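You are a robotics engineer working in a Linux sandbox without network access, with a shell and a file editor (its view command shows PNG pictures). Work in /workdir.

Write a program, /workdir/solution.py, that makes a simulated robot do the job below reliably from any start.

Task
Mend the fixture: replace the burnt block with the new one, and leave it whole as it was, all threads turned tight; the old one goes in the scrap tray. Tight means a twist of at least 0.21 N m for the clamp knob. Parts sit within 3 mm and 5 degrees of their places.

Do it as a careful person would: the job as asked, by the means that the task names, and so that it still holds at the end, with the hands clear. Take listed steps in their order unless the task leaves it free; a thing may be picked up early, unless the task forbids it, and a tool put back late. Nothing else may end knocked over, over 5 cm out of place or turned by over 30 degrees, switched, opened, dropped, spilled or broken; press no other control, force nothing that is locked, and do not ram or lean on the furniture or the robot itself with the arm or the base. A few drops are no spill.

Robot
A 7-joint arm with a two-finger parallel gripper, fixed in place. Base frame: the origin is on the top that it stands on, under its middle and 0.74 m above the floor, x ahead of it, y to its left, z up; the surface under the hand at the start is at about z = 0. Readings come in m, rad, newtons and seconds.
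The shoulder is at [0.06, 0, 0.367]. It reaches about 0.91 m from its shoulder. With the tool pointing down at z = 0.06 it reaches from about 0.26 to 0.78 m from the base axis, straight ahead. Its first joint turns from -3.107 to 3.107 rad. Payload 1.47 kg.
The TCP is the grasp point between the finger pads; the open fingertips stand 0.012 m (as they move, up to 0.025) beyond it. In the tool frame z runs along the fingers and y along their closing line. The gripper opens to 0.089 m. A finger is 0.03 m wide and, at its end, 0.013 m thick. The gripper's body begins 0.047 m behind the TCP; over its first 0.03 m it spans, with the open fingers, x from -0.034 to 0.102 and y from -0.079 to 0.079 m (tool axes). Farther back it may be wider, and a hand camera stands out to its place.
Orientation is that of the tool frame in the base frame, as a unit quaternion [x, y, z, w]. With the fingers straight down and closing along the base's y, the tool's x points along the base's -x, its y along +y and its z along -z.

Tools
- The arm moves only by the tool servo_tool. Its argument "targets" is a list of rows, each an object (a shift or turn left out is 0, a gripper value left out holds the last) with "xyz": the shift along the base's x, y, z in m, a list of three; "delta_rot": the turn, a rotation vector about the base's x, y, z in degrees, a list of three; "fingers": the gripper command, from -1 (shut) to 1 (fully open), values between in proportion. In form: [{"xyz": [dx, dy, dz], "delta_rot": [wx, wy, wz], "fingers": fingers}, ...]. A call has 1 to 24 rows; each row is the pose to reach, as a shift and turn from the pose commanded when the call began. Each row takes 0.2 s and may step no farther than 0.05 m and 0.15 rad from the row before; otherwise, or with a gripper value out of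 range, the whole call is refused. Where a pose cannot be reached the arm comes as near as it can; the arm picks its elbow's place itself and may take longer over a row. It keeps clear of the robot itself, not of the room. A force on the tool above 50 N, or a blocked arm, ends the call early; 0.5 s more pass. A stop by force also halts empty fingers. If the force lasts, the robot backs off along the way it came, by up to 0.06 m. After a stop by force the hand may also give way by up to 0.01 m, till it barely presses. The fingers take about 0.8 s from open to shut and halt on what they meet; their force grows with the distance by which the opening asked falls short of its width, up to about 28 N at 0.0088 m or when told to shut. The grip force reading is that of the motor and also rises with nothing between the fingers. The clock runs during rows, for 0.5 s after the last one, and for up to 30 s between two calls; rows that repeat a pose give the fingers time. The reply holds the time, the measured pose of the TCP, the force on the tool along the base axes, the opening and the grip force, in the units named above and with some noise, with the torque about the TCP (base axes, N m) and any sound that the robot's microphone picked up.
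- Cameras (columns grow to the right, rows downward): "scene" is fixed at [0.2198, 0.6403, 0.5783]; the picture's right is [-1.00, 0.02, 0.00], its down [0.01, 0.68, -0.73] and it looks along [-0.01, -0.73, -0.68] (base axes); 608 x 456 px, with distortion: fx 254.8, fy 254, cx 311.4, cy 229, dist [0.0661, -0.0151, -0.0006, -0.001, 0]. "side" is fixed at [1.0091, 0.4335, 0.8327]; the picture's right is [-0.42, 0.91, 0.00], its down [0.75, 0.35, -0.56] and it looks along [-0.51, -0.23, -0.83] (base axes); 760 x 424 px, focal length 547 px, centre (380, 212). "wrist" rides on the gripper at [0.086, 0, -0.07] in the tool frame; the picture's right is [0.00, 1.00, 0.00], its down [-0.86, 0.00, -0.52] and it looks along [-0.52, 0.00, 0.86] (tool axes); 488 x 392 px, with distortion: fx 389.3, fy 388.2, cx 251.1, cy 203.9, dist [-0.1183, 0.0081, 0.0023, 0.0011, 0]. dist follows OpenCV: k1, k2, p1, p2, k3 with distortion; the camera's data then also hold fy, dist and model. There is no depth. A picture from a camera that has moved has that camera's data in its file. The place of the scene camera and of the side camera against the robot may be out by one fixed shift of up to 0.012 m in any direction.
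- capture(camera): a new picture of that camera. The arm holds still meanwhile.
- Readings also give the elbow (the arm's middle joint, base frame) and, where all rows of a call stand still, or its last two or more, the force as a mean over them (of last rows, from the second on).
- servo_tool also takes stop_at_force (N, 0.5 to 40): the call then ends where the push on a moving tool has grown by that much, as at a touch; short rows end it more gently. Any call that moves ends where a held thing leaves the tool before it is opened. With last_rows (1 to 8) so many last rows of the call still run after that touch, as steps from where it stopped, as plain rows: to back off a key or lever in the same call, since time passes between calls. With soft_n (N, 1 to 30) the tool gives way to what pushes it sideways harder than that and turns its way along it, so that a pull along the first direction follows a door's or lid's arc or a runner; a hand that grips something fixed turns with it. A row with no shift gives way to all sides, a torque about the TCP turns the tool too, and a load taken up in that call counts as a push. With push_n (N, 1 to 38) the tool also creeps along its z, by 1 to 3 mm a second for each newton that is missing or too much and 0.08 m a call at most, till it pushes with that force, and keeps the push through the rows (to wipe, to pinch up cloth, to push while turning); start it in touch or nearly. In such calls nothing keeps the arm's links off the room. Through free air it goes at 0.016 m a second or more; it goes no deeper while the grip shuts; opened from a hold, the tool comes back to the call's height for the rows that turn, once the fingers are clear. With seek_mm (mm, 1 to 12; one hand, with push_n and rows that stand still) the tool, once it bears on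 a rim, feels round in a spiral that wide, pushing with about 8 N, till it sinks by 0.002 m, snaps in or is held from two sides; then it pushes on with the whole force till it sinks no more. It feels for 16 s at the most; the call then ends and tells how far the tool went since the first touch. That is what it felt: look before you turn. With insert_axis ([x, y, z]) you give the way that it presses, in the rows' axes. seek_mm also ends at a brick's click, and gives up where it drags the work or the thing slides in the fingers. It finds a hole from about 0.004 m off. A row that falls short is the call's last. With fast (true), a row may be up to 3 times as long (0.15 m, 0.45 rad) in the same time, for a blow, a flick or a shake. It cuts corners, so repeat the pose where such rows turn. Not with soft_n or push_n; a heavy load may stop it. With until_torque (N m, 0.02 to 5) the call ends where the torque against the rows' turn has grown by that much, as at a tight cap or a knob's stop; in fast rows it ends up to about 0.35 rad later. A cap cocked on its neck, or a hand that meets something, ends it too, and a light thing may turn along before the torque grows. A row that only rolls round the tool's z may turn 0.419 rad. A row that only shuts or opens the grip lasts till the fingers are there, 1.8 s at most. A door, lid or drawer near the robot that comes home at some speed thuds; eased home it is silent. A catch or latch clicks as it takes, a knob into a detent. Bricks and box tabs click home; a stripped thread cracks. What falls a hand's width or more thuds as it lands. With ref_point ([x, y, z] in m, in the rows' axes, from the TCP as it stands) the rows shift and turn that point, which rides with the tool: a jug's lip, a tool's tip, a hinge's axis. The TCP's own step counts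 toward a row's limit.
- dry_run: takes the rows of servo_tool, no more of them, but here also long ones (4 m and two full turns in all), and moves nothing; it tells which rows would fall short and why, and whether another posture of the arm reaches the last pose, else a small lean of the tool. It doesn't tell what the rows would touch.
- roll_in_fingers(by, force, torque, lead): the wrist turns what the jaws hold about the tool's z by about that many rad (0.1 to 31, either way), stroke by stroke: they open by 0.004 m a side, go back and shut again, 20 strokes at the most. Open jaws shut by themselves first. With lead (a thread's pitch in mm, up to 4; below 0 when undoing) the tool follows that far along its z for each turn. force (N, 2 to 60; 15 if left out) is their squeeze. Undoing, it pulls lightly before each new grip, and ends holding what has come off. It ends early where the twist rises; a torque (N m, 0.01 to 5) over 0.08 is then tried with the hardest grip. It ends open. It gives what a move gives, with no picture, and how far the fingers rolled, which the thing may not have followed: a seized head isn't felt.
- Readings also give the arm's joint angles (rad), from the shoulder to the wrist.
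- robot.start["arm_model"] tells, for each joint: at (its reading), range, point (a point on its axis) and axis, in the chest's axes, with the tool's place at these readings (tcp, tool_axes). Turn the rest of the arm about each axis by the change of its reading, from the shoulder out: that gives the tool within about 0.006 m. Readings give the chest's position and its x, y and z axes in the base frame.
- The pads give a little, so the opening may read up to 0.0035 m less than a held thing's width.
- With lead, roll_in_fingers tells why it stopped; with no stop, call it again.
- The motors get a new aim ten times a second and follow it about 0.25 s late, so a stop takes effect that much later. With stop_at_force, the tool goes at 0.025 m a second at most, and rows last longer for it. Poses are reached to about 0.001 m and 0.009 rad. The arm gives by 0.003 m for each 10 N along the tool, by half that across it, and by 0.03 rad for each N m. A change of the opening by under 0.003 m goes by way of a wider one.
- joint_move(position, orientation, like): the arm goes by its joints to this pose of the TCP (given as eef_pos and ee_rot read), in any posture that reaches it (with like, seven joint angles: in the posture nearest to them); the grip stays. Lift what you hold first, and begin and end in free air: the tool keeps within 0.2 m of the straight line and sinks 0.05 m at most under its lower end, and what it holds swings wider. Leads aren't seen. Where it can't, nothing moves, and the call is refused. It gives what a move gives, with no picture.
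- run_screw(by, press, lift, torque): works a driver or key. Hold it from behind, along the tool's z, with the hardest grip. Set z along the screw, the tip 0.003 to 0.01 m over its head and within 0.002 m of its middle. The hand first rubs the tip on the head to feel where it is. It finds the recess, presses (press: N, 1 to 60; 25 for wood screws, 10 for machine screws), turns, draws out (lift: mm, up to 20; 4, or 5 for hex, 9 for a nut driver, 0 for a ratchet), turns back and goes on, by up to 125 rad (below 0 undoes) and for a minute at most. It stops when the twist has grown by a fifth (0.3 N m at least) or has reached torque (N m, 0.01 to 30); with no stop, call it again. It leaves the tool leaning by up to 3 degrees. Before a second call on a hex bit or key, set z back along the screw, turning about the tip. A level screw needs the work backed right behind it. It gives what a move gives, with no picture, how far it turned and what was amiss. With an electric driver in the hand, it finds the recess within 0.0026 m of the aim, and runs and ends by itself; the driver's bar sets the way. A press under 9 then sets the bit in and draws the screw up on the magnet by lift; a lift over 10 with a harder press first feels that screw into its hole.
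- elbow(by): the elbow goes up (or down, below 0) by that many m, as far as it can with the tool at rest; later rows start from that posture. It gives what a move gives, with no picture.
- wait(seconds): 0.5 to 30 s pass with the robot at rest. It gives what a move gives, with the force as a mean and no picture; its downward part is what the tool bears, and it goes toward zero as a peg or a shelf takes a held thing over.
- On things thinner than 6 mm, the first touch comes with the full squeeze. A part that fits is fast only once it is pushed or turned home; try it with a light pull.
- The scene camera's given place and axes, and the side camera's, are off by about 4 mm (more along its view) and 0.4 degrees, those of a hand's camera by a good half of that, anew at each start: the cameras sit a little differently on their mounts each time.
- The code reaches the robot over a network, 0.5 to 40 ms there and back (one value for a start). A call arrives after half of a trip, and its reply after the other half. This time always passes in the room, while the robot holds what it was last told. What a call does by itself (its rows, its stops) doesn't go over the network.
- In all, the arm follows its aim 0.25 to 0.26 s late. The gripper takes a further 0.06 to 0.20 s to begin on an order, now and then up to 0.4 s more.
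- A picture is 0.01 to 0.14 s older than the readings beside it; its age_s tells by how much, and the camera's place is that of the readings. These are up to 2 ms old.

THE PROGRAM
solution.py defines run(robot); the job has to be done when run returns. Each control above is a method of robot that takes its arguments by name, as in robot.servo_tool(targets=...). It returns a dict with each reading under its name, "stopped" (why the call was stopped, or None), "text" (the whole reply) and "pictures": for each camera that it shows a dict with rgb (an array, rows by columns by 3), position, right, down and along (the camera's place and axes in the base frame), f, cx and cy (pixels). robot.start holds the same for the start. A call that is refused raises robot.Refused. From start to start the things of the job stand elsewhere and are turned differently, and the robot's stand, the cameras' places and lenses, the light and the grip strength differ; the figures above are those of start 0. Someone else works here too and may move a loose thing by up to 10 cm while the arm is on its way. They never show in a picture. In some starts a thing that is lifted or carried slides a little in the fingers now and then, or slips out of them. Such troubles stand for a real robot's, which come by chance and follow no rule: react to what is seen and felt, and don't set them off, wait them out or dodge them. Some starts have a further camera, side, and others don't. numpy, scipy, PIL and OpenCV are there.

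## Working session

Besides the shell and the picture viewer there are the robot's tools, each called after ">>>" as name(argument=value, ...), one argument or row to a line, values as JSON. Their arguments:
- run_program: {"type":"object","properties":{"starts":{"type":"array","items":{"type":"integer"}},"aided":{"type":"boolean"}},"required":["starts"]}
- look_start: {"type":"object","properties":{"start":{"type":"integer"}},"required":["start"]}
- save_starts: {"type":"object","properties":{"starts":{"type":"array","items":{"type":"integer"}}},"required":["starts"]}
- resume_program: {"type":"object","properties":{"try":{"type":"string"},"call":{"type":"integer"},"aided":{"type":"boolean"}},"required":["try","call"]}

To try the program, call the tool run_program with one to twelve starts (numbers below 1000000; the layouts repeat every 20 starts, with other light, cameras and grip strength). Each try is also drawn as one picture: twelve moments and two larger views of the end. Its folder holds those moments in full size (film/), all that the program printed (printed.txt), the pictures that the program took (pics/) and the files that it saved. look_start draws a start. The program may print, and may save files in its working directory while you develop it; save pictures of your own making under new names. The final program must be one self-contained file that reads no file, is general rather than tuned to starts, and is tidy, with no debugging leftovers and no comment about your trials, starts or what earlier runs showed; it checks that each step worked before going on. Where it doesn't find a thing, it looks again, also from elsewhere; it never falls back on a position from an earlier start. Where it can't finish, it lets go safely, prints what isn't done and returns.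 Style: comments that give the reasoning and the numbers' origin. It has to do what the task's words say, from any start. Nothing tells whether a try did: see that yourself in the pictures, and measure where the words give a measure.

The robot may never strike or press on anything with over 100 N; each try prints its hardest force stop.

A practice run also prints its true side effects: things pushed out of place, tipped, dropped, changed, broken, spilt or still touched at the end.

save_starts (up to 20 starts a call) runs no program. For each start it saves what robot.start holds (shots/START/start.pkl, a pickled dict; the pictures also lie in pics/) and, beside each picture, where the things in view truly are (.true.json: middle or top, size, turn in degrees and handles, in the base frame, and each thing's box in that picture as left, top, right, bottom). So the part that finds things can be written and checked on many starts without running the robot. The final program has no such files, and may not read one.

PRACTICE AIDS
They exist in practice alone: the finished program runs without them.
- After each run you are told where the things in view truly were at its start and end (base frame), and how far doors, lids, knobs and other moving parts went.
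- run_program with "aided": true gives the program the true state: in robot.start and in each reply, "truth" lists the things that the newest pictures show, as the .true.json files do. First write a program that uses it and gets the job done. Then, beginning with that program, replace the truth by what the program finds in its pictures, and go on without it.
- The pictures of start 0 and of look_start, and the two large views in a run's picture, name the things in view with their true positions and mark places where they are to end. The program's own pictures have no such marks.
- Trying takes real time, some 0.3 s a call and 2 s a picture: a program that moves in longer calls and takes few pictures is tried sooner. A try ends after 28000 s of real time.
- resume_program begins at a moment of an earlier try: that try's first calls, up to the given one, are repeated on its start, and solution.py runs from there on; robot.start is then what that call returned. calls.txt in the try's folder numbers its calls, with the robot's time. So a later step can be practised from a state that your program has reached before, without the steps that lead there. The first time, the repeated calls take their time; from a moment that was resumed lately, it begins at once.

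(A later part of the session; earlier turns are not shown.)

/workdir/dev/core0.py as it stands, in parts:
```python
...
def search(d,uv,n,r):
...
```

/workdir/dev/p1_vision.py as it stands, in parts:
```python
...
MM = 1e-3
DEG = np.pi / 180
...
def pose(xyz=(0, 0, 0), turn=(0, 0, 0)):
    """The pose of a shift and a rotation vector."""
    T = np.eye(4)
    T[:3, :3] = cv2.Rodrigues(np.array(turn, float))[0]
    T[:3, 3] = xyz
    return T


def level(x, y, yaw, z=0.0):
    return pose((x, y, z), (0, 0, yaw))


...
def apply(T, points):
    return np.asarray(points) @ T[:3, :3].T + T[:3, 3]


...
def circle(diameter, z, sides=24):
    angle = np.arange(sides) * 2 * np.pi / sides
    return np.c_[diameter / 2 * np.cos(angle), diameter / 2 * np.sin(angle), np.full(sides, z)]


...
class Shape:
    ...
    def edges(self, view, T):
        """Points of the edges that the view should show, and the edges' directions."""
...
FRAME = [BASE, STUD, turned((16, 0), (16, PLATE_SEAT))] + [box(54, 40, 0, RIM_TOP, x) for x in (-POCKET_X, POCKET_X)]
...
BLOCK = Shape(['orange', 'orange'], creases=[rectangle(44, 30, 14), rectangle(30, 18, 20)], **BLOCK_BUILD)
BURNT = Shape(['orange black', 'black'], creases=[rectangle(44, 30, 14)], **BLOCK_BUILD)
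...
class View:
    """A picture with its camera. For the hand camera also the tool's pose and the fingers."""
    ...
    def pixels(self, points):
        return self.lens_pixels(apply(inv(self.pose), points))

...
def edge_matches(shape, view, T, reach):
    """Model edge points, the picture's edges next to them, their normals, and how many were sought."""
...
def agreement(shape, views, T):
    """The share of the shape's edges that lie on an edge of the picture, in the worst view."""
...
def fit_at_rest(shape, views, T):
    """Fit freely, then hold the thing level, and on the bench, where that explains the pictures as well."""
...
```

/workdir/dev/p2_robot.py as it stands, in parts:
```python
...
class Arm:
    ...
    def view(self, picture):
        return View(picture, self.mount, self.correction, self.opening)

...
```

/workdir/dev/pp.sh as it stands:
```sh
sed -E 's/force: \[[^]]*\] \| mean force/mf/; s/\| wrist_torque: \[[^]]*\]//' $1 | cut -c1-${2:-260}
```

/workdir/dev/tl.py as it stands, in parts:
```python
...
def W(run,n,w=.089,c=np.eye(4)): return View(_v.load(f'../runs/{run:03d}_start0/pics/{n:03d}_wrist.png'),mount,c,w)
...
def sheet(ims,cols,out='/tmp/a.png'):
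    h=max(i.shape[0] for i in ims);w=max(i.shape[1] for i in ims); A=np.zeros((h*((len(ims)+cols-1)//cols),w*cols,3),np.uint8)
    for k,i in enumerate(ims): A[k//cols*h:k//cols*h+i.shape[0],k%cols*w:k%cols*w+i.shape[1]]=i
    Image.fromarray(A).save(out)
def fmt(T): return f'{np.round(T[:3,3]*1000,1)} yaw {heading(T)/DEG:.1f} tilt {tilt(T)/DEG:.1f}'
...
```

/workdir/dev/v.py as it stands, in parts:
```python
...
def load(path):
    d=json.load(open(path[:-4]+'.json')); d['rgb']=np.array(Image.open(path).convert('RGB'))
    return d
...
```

```bash
cd /workdir; head -22 runs/011_start0/printed.txt; grep "#113\|#164" runs/010_start18/printed.txt | cut -c150-520;  bash dev/pp.sh runs/010_start0/printed.txt 220| sed -n 1,100p | grep -v "servo_tool {} "
```

```text
start                  twist -2.54 joints [0.316, 0.077, 0.295, 2.037, -0.026, 1.031, -2.519] elbow off [ 0.009  0.001 -0.002] t 0.0
risen                  twist -2.54 joints [0.312, 0.021, 0.297, 1.894, -0.007, 1.227, -2.531] elbow off [ 0.006  0.004 -0.002] t 1.4
travel                 twist -0.00 joints [0.328, 0.122, 0.195, 1.892, -0.024, 1.133, 0.017] elbow off [ 0.011 -0.001 -0.001] t 8.1
elbow                  twist  0.00 joints [0.328, 0.12, 0.195, 1.892, -0.024, 1.133, 0.017] elbow off [ 0.011 -0.001 -0.001] t 8.9
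roll 0.12 1.5          twist  1.50 joints [0.398, 0.115, 0.124, 1.895, -0.017, 1.129, 1.515] elbow off [ 0.006  0.002 -0.   ] t 12.0
roll 0.12 2.5          twist  2.50 joints [0.443, 0.119, 0.077, 1.892, -0.014, 1.131, 2.506] elbow off [ 0.007  0.002 -0.002] t 14.3
roll 0.12 1.5          twist  1.50 joints [0.393, 0.115, 0.129, 1.894, -0.016, 1.131, 1.51] elbow off [ 0.009  0.003 -0.001] t 16.6
roll 0.12 0            twist -0.00 joints [0.318, 0.12, 0.208, 1.89, -0.026, 1.134, 0.017] elbow off [ 0.012 -0.    -0.003] t 19.8
roll 0.12 -1.5         twist -1.50 joints [0.239, 0.124, 0.29, 1.89, -0.038, 1.133, -1.473] elbow off [ 0.011 -0.004 -0.002] t 22.9
roll 0.12 -2.5         twist -2.50 joints [0.185, 0.126, 0.347, 1.892, -0.044, 1.133, -2.47] elbow off [ 0.014 -0.006 -0.004] t 25.2
roll 0.12 0            twist  0.01 joints [0.309, 0.12, 0.216, 1.892, -0.03, 1.134, 0.028] elbow off [ 0.011 -0.002 -0.003] t 29.9
elbow                  twist  0.00 joints [0.309, 0.12, 0.218, 1.89, -0.03, 1.134, 0.026] elbow off [ 0.011 -0.002 -0.003] t 30.8
roll 0.4 1.5           twist  1.51 joints [0.38, 0.12, 0.141, 1.89, -0.016, 1.131, 1.518] elbow off [ 0.008 -0.002 -0.004] t 32.1
roll 0.4 2.5           twist  2.50 joints [0.426, 0.119, 0.094, 1.892, -0.01, 1.129, 2.505] elbow off [ 0.008 -0.    -0.001] t 33.2
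roll 0.4 1.5           twist  1.50 joints [0.377, 0.12, 0.147, 1.888, -0.023, 1.134, 1.513] elbow off [ 0.008  0.001 -0.004] t 34.3
roll 0.4 0             twist -0.00 joints [0.302, 0.119, 0.227, 1.894, -0.031, 1.131, 0.021] elbow off [ 0.009 -0.001 -0.003] t 35.7
roll 0.4 -1.5          twist -1.50 joints [0.223, 0.12, 0.305, 1.894, -0.038, 1.129, -1.471] elbow off [ 0.01  -0.007 -0.004] t 37.0
roll 0.4 -2.5          twist -2.50 joints [0.171, 0.124, 0.361, 1.894, -0.044, 1.133, -2.471] elbow off [ 0.012 -0.007 -0.002] t 38.1
roll 0.4 0             twist  0.01 joints [0.297, 0.119, 0.23, 1.894, -0.026, 1.129, 0.03] elbow off [ 0.014  0.    -0.   ] t 40.0
elbow                  twist  0.01 joints [0.295, 0.117, 0.23, 1.895, -0.026, 1.127, 0.024] elbow off [ 0.014  0.    -0.   ] t 40.9
travel (0.3, 0.35, 0.33) 0 twist -0.00 joints [0.511, -0.168, 0.436, 2.192, 0.073, 1.103, -0.061] elbow off [-0.011  0.017 -0.003] t 44.2
travel (0.7, 0.1, 0.33) 0 twist  0.00 joints [0.108, 0.656, 0.079, 1.115, -0.049, 1.374, 0.024] elbow off [ 0.01  -0.004 -0.007] t 50.5
: 0.0 | out of reach, approached as far as the arm can: row 8 (row 8: joint 1 at its end (1 is at the shoulder); short by 0.017 m and 0.017 rad)
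.0643 | grasp_force: 0.0 | out of reach, approached as far as the arm can: row 2 (row 2: joint 1 at its end (1 is at the shoulder); short by 0.006 m and 0.052 rad) | hardest press of base, trunk or arm so far: 282 N
 survey: frame [519.9, 149.9, -0.0] yaw -0.3 tilt 0.0  ERR [-0.1, -0.1, -0.0] dyaw -0.3 truetilt 0 corr [ 0.5 -1.3  1.9] [-0.15  0.41  0.2 ] 
  leaflet [519.4, -147.6, 0.0] yaw 170.6 tilt 0.0 
  tray [248.4, 223.0, 0.0] yaw 6.0 tilt 0.0 
  new [758.4, 246.1, 0.0] yaw 66.0 tilt 0.0 pocket -52
done: find the fixture, the new block and the tray
      like 0.94 edges 0.94 colour 0.91
 #20 recognise knob 0.94 [519.8, 150.2, 42.8] yaw 1.3 tilt 0.0 ERR [-0.2, 0.2, 0.8] dyaw 1.3 truetilt 0
   #27 settled [0.2 0.  0.1] [ 0.2  0.3 -0.3]
   #28 t=117.0 roll_in_fingers {'by': -31, 'lead': -1.25, 'force': 25} [0.52, 0.1506, 0.0815] j7 -2.88 mf: [0.28, -0.02, 0.06]  | width: 0.0471 | grasp_force: 0.1 | fingers rolled: -16.057 | strokes: 6
the knob is still on its thread; trying again
      like 0.99 edges 0.99 colour 0.91
 #32 recognise knob 0.99 [519.9, 150.1, 45.5] yaw 3.3 tilt 0.0 ERR [-0.1, 0.1, 0.5] dyaw -17.7 truetilt 0
   #42 settled [-0.8  0.3 -0.1] [ 0.  -0.2  0.3]
   #43 t=203.2 roll_in_fingers {'by': -31, 'lead': -1.25, 'force': 25} [0.5195, 0.1493, 0.0841] j7 -2.92 mf: [0.1, 0.01, -0.1]  | width: 0.0473 | grasp_force: 0.1 | fingers rolled: -16.057 | strokes: 6
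the knob is still on its thread; trying again
      like 1.00 edges 1.00 colour 0.91
 #47 recognise knob 1.00 [520.0, 150.3, 48.9] yaw 2.0 tilt 0.0 ERR [-0.0, 0.3, 0.9] dyaw -39.0 truetilt 0
   #55 settled [-0.2  0.2 -0.8] [-0.3  0.4  0. ]
   #56 t=244.8 roll_in_fingers {'by': -31, 'lead': -1.25, 'force': 25} [0.5208, 0.1499, 0.09] j7 -2.88 force: [0.2, -0.4, 0.0]  | width: 0.0321 | grasp_force: 27.9 | fingers rolled: -6.632 | strokes: 3 | stopped: it has 
      like 0.90 edges 0.90 colour 0.99
 #60 grip knob True [ 0.7  0.1 34.6] pitch 0.3 ERR [-0.1, 1.0, 0.7] dyaw -22.8 truetilt 0
   #62 t=255.9 servo_tool {'stop_at_force': 4} [0.6004, 0.0309, 0.035] j7 -1.28 force: [-0.9, 0.7, 0.7]  | width: 0.0321 | grasp_force: 28.5 | stopped in row 6: the force on the tool changed by as much as was asked; the 
 #62 let_go knob [600.4, 31.8, 0.4] yaw -82.2 tilt 0.2
      like 0.91 edges 0.91 colour 0.92
 #66 recognise knob 0.91 [599.6, 31.1, 0.0] yaw -76.5 tilt 0.0 ERR [-0.4, 0.1, 0.0] dyaw -16.5 truetilt 0
done: take the knob off
      like 0.99 edges 0.99 colour 0.88
 #68 recognise guide plate 0.99 [520.1, 149.8, 29.4] yaw -0.2 tilt 0.0 ERR [0.1, -0.2, -0.6] dyaw -0.2 truetilt 0
      like 0.98 edges 0.98 colour 0.82
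 #71 close_on guide plate [520.0, 149.9, 29.7] yaw -0.2 tilt 0.0 ERR [0.0, -0.1, -0.3] dyaw -0.2 truetilt 0 lean [-0. -0.  0.] twist 0.32 w 0.054
   #75 settled [-0.1  0.2  0.1] [-0.3 -0.2 -0.3]
      like 0.95 edges 0.95 colour 0.84
 #79 grip guide plate True [ 0.6  0.1 25.1] pitch 0.0 ERR [1.0, -0.2, -0.6] dyaw -0.3 truetilt 0
   #81 t=284.6 servo_tool {'stop_at_force': 4} [0.5185, 0.2703, 0.0257] j7 0.77 force: [0.7, 0.6, -1.0]  | width: 0.0537 | grasp_force: 28.2 | stopped in row 6: the force on the tool changed by as much as was asked; the 
 #81 let_go guide plate [519.2, 270.3, 0.6] yaw -0.3 tilt 0.4
      like 1.00 edges 1.00 colour 0.85
 #85 recognise guide plate 1.00 [518.1, 269.8, -0.0] yaw -0.5 tilt 0.0 ERR [-0.9, -0.2, -0.0] dyaw -0.5 truetilt 0
done: take the plate off
      like 0.72 edges 0.72 colour 0.92
 #87 recognise burnt block 0.75 [470.8, 146.6, 41.8] yaw -5.6 tilt 164.5 ERR [5.3, -2.6, 6.2] dyaw -5.6 truetilt 0
      like 0.09 edges 0.11 colour 0.48
the burnt block is no longer as it was; trying again
      like 0.65 edges 0.65 colour 0.95
 #92 recognise burnt block 0.87 [473.0, 153.2, 46.8] yaw 4.7 tilt 161.1 ERR [8.1, 2.1, 11.3] dyaw 4.7 truetilt 0
      like 0.20 edges 0.20 colour 0.78
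the burnt block is no longer as it was; trying again
      like 0.77 edges 0.77 colour 0.90
 #98 recognise burnt block 0.87 [469.2, 150.1, 32.5] yaw -0.2 tilt 178.6 ERR [1.5, -0.0, -3.5] dyaw -0.2 truetilt 0
      like 0.58 edges 0.58 colour 0.85
 #101 close_on burnt block [467.4, 149.6, 31.3] yaw 0.0 tilt 168.9 ERR [-0.6, 1.5, -4.5] dyaw 0.0 truetilt 0 lean [ 45. -14.   0.] twist 1.88 w 0.044
   #104 settled [ 0.1 -0.3 -0.1] [-0.1  0.2  0.2]
the fingers did not get hold of the burnt block; trying again
      like 0.90 edges 0.90 colour 0.87
 #109 recognise burnt block 0.90 [475.1, 150.1, 41.1] yaw -0.2 tilt 179.3 ERR [7.2, -0.0, 5.1] dyaw -0.2 truetilt 0
      like 0.25 edges 0.28 colour 0.54
the burnt block is no longer as it was; trying again
      like 0.87 edges 0.87 colour 0.89
 #114 recognise burnt block 0.87 [475.0, 149.3, 41.5] yaw -0.6 tilt 178.6 ERR [7.1, -0.5, 5.6] dyaw -0.6 truetilt 0
      like 0.29 edges 0.36 colour 0.49
the burnt block is no longer as it was; trying again
      like 0.49 edges 0.49 colour 0.83
 #119 recognise burnt block 0.85 [467.5, 150.1, 30.4] yaw 3.0 tilt 174.1 ERR [-0.0, -0.8, -5.5] dyaw 3.0 truetilt 0
      like 0.81 edges 0.81 colour 0.84
 #123 close_on burnt block [467.6, 148.6, 29.6] yaw -0.6 tilt 179.0 ERR [-0.4, -1.2, -6.4] dyaw -0.6 truetilt 0 lean [ 39. -13.   0.] twist 1.89 w 0.044
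   #124 settled [ 0.4  0.1 -0.2] [-0.1 -0.1 -0.1]
the fingers did not get hold of the burnt block; trying again
      like 0.69 edges 0.69 colour 0.96
 #129 recognise burnt block 0.69 [465.4, 150.9, 12.2] yaw -0.3 tilt 0.0 ERR [-2.6, 0.9, -3.8] dyaw -0.3 truetilt 0
      like 0.60 edges 0.60 colour 0.96
 #132 close_on burnt block [468.3, 150.4, 16.3] yaw -0.1 tilt 0.0 ERR [0.3, 0.4, 0.3] dyaw -0.1 truetilt 0 lean [-0. -0.  0.] twist 0.35 w 0.030
   #139 settled [ 0.3 -0.   0.3] [0.  0.1 0.5]
      like 0.78 edges 0.78 colour 1.00
 #143 recognise scrap tray 0.86 [249.8, 217.9, -2.1] yaw 5.8 tilt 0.0 ERR [-1.2, -0.1, -2.1] dyaw -0.2 truetilt 0
      like 0.54 edges 0.54 colour 0.95
 #145 grip burnt block True [-0.8 -0.2 33.1] pitch 0.3 ERR [0.5, -0.3, -0.5] dyaw -0.9 truetilt 0
   #147 t=395.5 servo_tool {'stop_at_force': 4} [0.2497, 0.2176, 0.0365] j7 1.38 force: [-0.1, -1.1, 3.6]  | width: 0.0297 | grasp_force: 27.9 | stopped in row 12: the force on the tool changed by as much as was asked; t
```

```bash
cd /workdir/dev; cat >> tl.py <<'E'
import re,json,glob,os
def corr_of(run):
    m=re.search(r'corr \[(.*?)\] \[(.*?)\]',open(f'../runs/{run}/printed.txt').read()); f=lambda s:np.array([float(a) for a in s.split()])
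    return pose(f(m[1])*MM,f(m[2])*DEG)
def R(run,n,w=.06): return View(_v.load(f'../runs/{run}/pics/{n:03d}_wrist.png'),mount,corr_of(run),w)
def drawm(view,shape,T,scale=3,crop=220):
    im=cv2.resize(view.rgb,None,fx=scale,fy=scale,interpolation=cv2.INTER_CUBIC)
    p,_=shape.edges(view,T); q,uv,_,_=edge_matches(shape,view,T,3)
    good=q[norm(view.pixels(apply(T,q))-uv,axis=1)<1.2] if len(q) else q
    for pts,c in((p,(255,0,0)),(good,(0,255,255))):
        for u in view.pixels(apply(T,pts)): cv2.circle(im,tuple(int(a) for a in np.round((u+.5)*scale-.5)),1,c,-1)
    c=((view.pixels(apply(T,shape.middle))+.5)*scale).astype(int); return np.array(Image.fromarray(im).crop((c[0]-crop,c[1]-crop,c[0]+crop,c[1]+crop)))
E
ls ../runs/010_start0/pics | tr '\n' ' '; cat > t4.py <<'E'
from tl import *
ims=[]
for run,F,L in(('010_start0',level(.52,.15,0),((87,BURNT),(119,BURNT),(132,BURNT),(239,BLOCK),(244,BLOCK))),('010_start18',level(.52,.25,0),((87,BURNT),(90,BURNT),(99,BURNT),(111,BURNT),(146,BURNT)))):
  for n,sh in L:
    v=R(run,n,.05); v.screens+=[(s,F) for s in FRAME]; T=F@pose((-.052,0,.016)); ims.append(drawm(v,sh,T)); print(n,agreement(sh,[v],T),fmt(fit_at_rest(sh,[v],T)))
sheet(ims,5)
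E
python3 t4.py
```

```text
000_scene.json 000_scene.png 000_side.json 000_side.png 000_wrist.json 000_wrist.png 005_wrist.json 005_wrist.png 007_wrist.json 007_wrist.png 010_wrist.json 010_wrist.png 012_wrist.json 012_wrist.png 015_wrist.json 015_wrist.png 017_wrist.json 017_wrist.png 020_wrist.json 020_wrist.png 022_wrist.json 022_wrist.png 025_wrist.json 025_wrist.png 040_wrist.json 040_wrist.png 057_wrist.json 057_wrist.png 072_wrist.json 072_wrist.png 079_wrist.json 079_wrist.png 081_wrist.json 081_wrist.png 084_wrist.json 084_wrist.png 093_wrist.json 093_wrist.png 100_wrist.json 100_wrist.png 102_wrist.json 102_wrist.png 105_wrist.json 105_wrist.png 107_wrist.json 107_wrist.png 111_wrist.json 111_wrist.png 114_wrist.json 114_wrist.png 117_wrist.json 117_wrist.png 126_wrist.json 126_wrist.png 129_wrist.json 129_wrist.png 132_wrist.json 132_wrist.png 135_wrist.json 135_wrist.png 137_wrist.json 137_wrist.png 142_wrist.json 142_wrist.png 148_wrist.json 148_wrist.png 151_wrist.json 151_wrist.png 163_wrist.json 163_wrist.png 165_wrist.json 165_wrist.png 173_wrist.json 173_wrist.png 176_wrist.json 176_wrist.png 179_wrist.json 179_wrist.png 187_wrist.json 187_wrist.png 193_wrist.json 193_wrist.png 196_wrist.json 196_wrist.png 207_wrist.json 207_wrist.png 217_wrist.json 217_wrist.png 220_wrist.json 220_wrist.png 223_wrist.json 223_wrist.png 226_wrist.json 226_wrist.png 228_wrist.json 228_wrist.png 231_wrist.json 231_wrist.png 233_wrist.json 233_wrist.png 236_wrist.json 236_wrist.png 238_wrist.json 238_wrist.png 241_wrist.json 241_wrist.png 243_wrist.json 243_wrist.png 247_wrist.json 247_wrist.png 249_wrist.json 249_wrist.png 252_wrist.json 252_wrist.png 254_wrist.json 254_wrist.png 257_wrist.json 257_wrist.png 259_wrist.json 259_wrist.png 262_wrist.json 262_wrist.png 264_wrist.json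 264_wrist.png 267_wrist.json 267_wrist.png 270_wrist.json 270_wrist.png 273_wrist.json 273_wrist.png 275_wrist.json 275_wrist.png 278_wrist.json 278_wrist.png 280_wrist.json 280_wrist.png 283_wrist.json 283_wrist.png 285_wrist.json 285_wrist.png 288_wrist.json 288_wrist.png Traceback (most recent call last):
  File "/workdir/dev/t4.py", line 5, in <module>
    v=R(run,n,.05); v.screens+=[(s,F) for s in FRAME]; T=F@pose((-.052,0,.016)); ims.append(drawm(v,sh,T)); print(n,agreement(sh,[v],T),fmt(fit_at_rest(sh,[v],T)))
  File "/workdir/dev/tl.py", line 33, in R
    def R(run,n,w=.06): return View(_v.load(f'../runs/{run}/pics/{n:03d}_wrist.png'),mount,corr_of(run),w)
                                    ~~~~~~~^^^^^^^^^^^^^^^^^^^^^^^^^^^^^^^^^^^^^^^^^
  File "/workdir/dev/v.py", line 4, in load
    d=json.load(open(path[:-4]+'.json')); d['rgb']=np.array(Image.open(path).convert('RGB'))
                ~~~~^^^^^^^^^^^^^^^^^^^
FileNotFoundError: [Errno 2] No such file or directory: '../runs/010_start0/pics/087_wrist.json'
```

View /tmp/a.png

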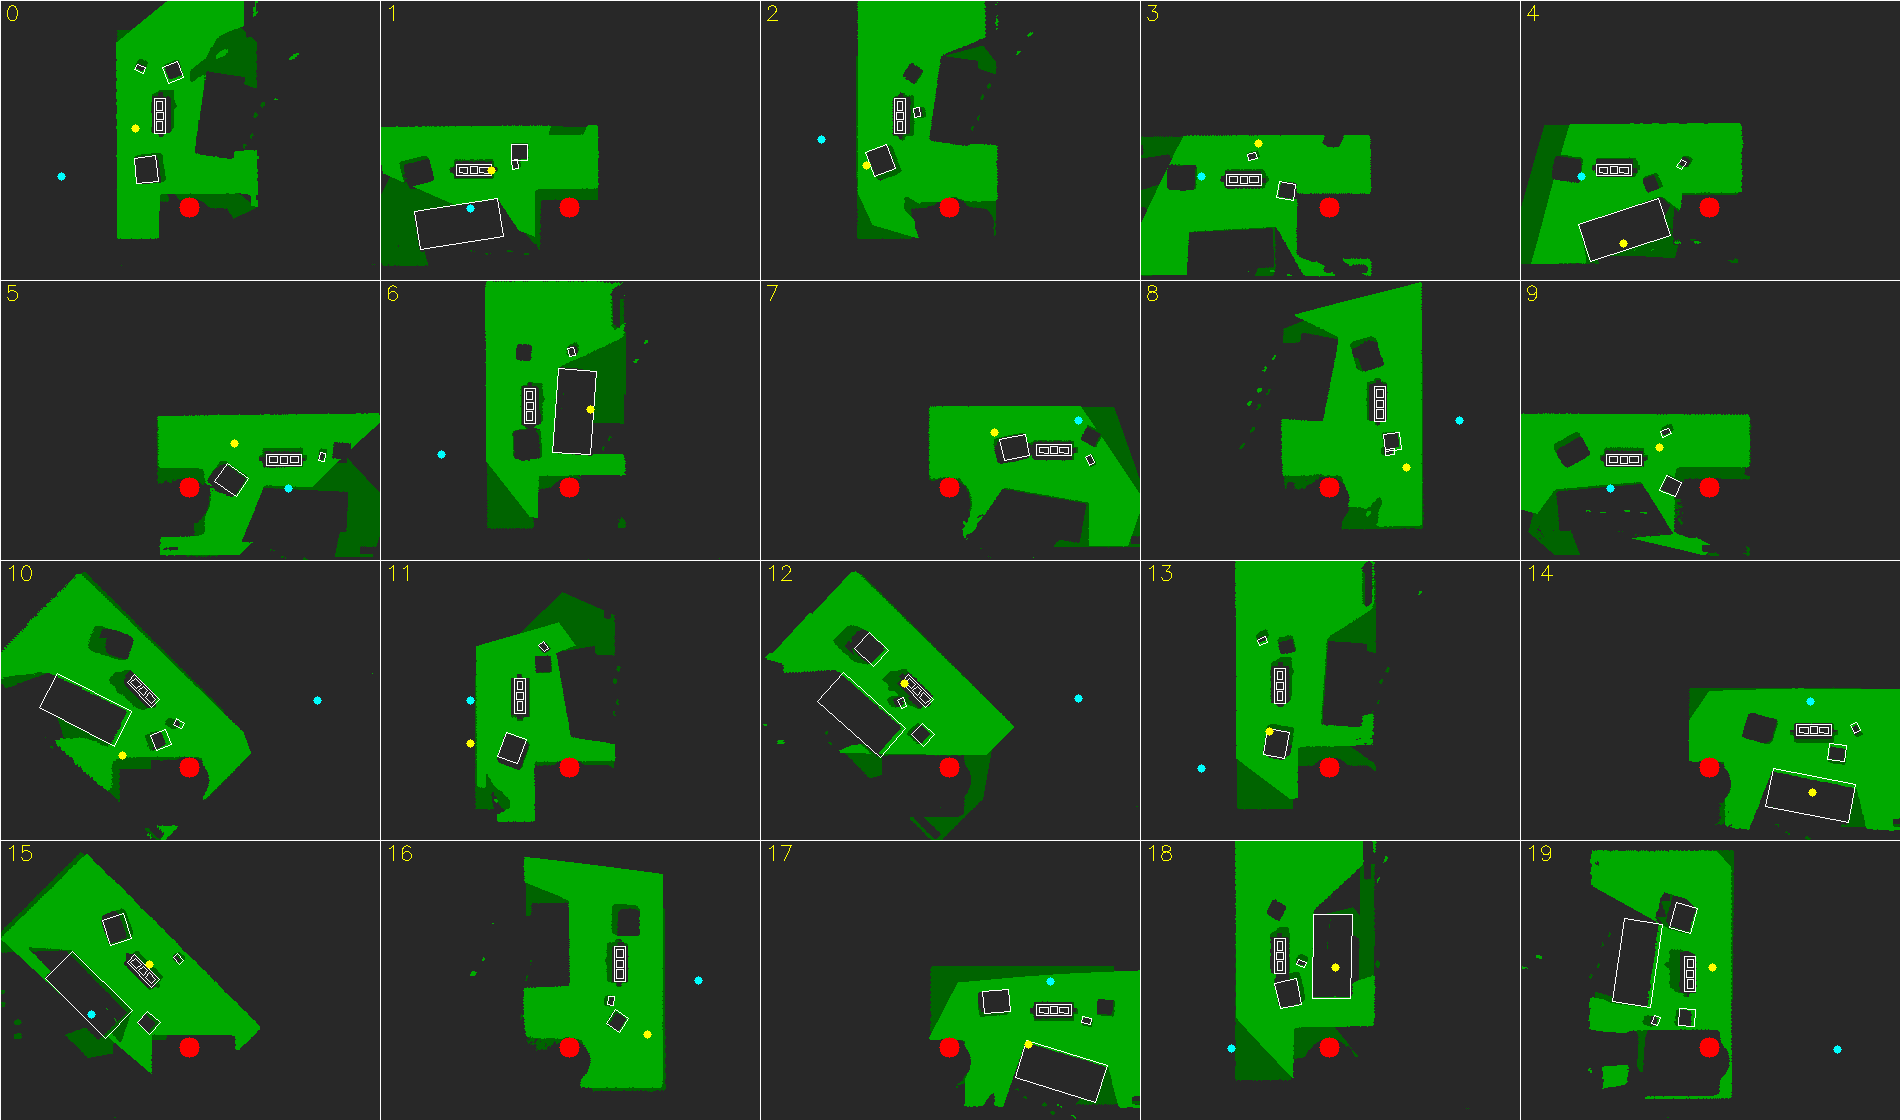

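```bash
cd /workdir/dev; cat >> tl.py <<'E'
def picfile(run,n):
    caps=[int(l.split()[0]) for l in open(f'../runs/{run}/calls.txt') if 'capture' in l]
    fs=[f for f in sorted(glob.glob(f'../runs/{run}/pics/*.png'),key=lambda f:int(os.path.basename(f).split('_')[0])) if not os.path.basename(f).startswith('000')]
    return fs[caps.index(n)]
def R(run,n,w=.06): return View(_v.load(picfile(run,n)),mount,corr_of(run),w)
E
python3 t4.py
```

```text
87 0.6277777777777778 [467.8 151.5  15.8] yaw -0.3 tilt 0.0
119 0.625 [467.9 150.2  16. ] yaw -0.4 tilt 0.0
132 0.46564885496183206 [468.6 150.4  16.6] yaw -0.2 tilt 0.0
239 0.6923076923076923 [468.5 149.9  17.1] yaw -0.6 tilt 0.0
244 0.7051282051282052 [468.2 149.9  17. ] yaw -0.7 tilt 0.0
87 0.6833333333333333 [468.5 250.5  17.5] yaw -0.2 tilt 0.0
90 0.7244444444444444 [466.4 249.7  17.9] yaw -0.2 tilt 0.0
99 0.6243093922651933 [468.2 247.3  20.3] yaw 1.4 tilt 5.0
111 0.6524064171122995 [470.3 259.3  28.1] yaw 0.3 tilt 16.3
146 0.4792626728110599 [468.2 250.1  15.2] yaw -0.6 tilt 0.0
```

View /tmp/a.png

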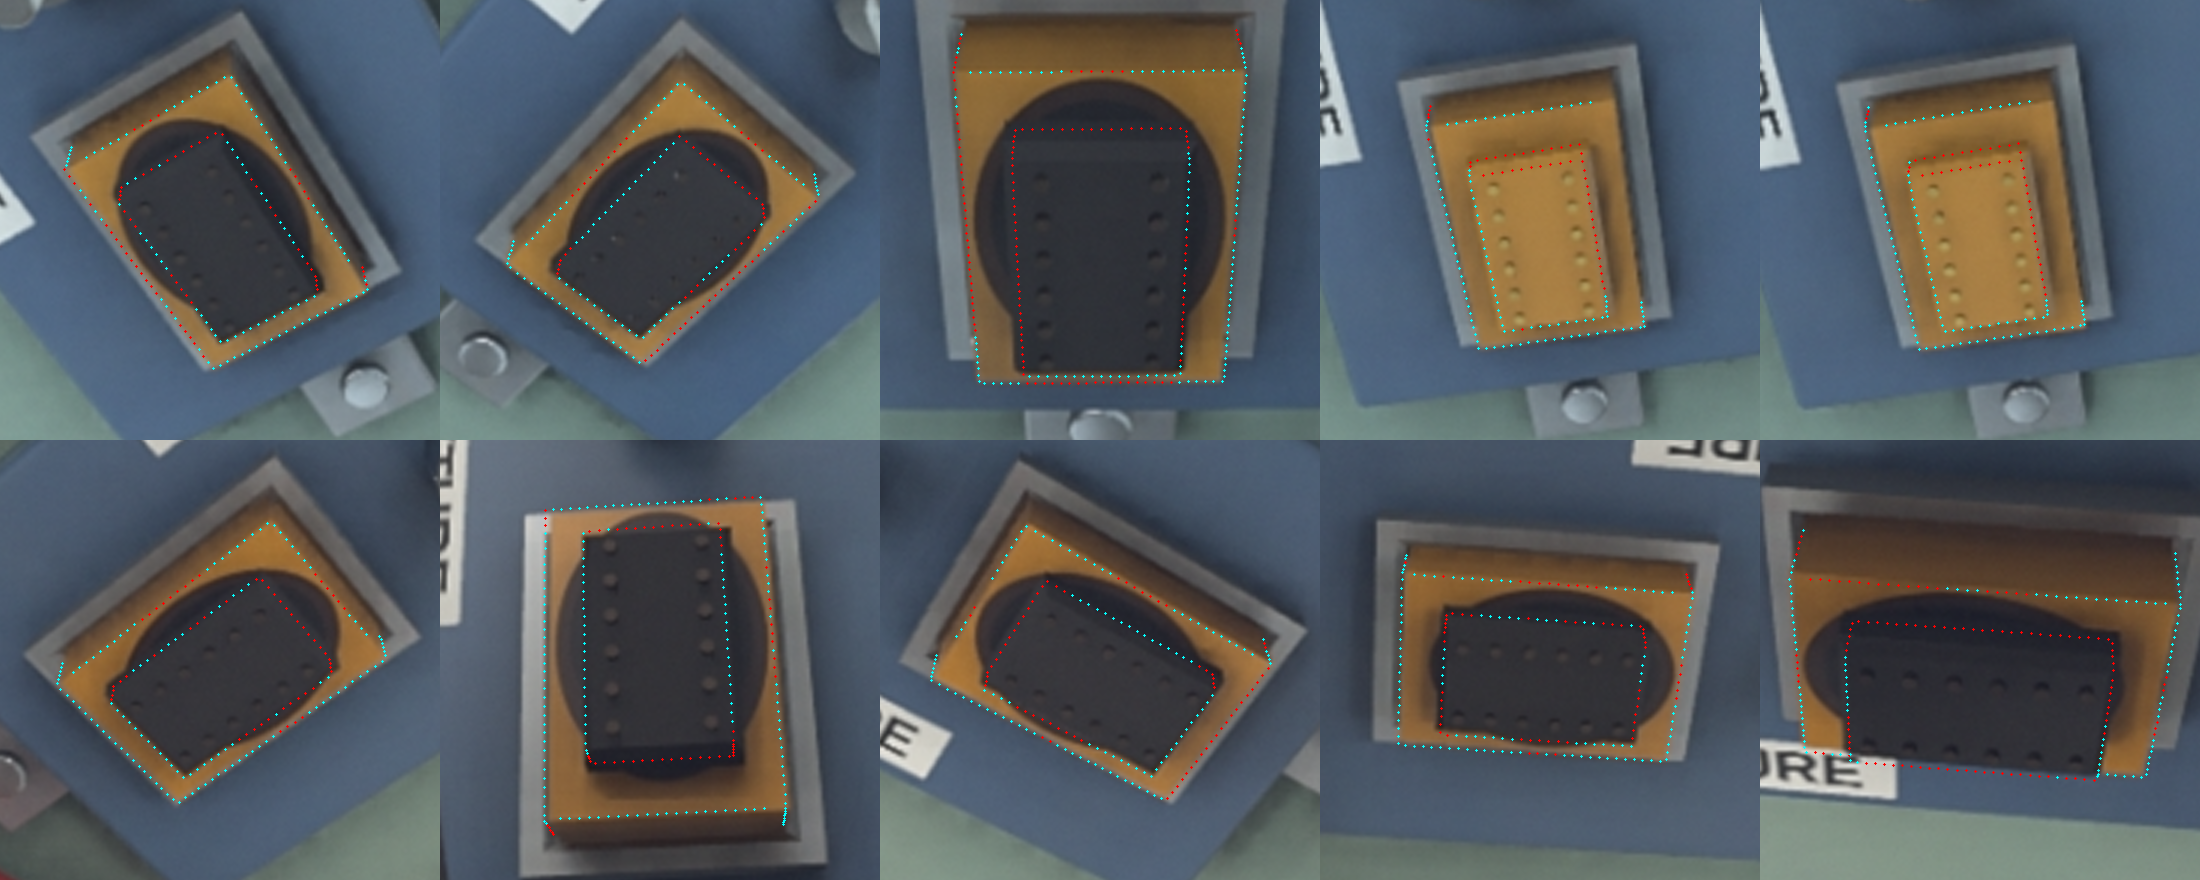

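```bash
cd /workdir/dev; cat > t5.py <<'E'
from tl import *
def rect(v,T,z,hx=26,hy=19,res=.1):
    X,Y=np.meshgrid(np.arange(-hx,hx,res),np.arange(hy,-hy,-res)); uv=v.pixels(apply(T,np.dstack([X,Y,X*0+z])*MM)).astype('f')
    im=cv2.remap(v.rgb,uv,None,cv2.INTER_CUBIC); im=np.clip(im*1.5,0,255).astype('u1')
    for g in range(-25,26,5):
        im[::6,int((g+hx)/res)]=(255,0,0) if g else (0,255,255)
        if abs(g)<hy: im[int((hy-g)/res),::6]=(255,0,0) if g else (0,255,255)
    return im
ims=[]
for run,F,L in(('010_start0',level(.52,.15,0),(87,132,239)),('010_start18',level(.52,.25,0),(111,))):
  for n in L:
    v=R(run,n,.05); T=F@pose((-.052,0,.016)); ims+=[rect(v,T,20),rect(v,T,14)]
C=pickle.load(open('/tmp/C.pkl','rb'))
for n in (12,14):
    v=W(2,n,c=C); T=level(.756,.249,-113*DEG); ims+=[rect(v,T,20),rect(v,T,14)]
sheet(ims,4)
E
python3 t5.py
```

```text
(no output)
```

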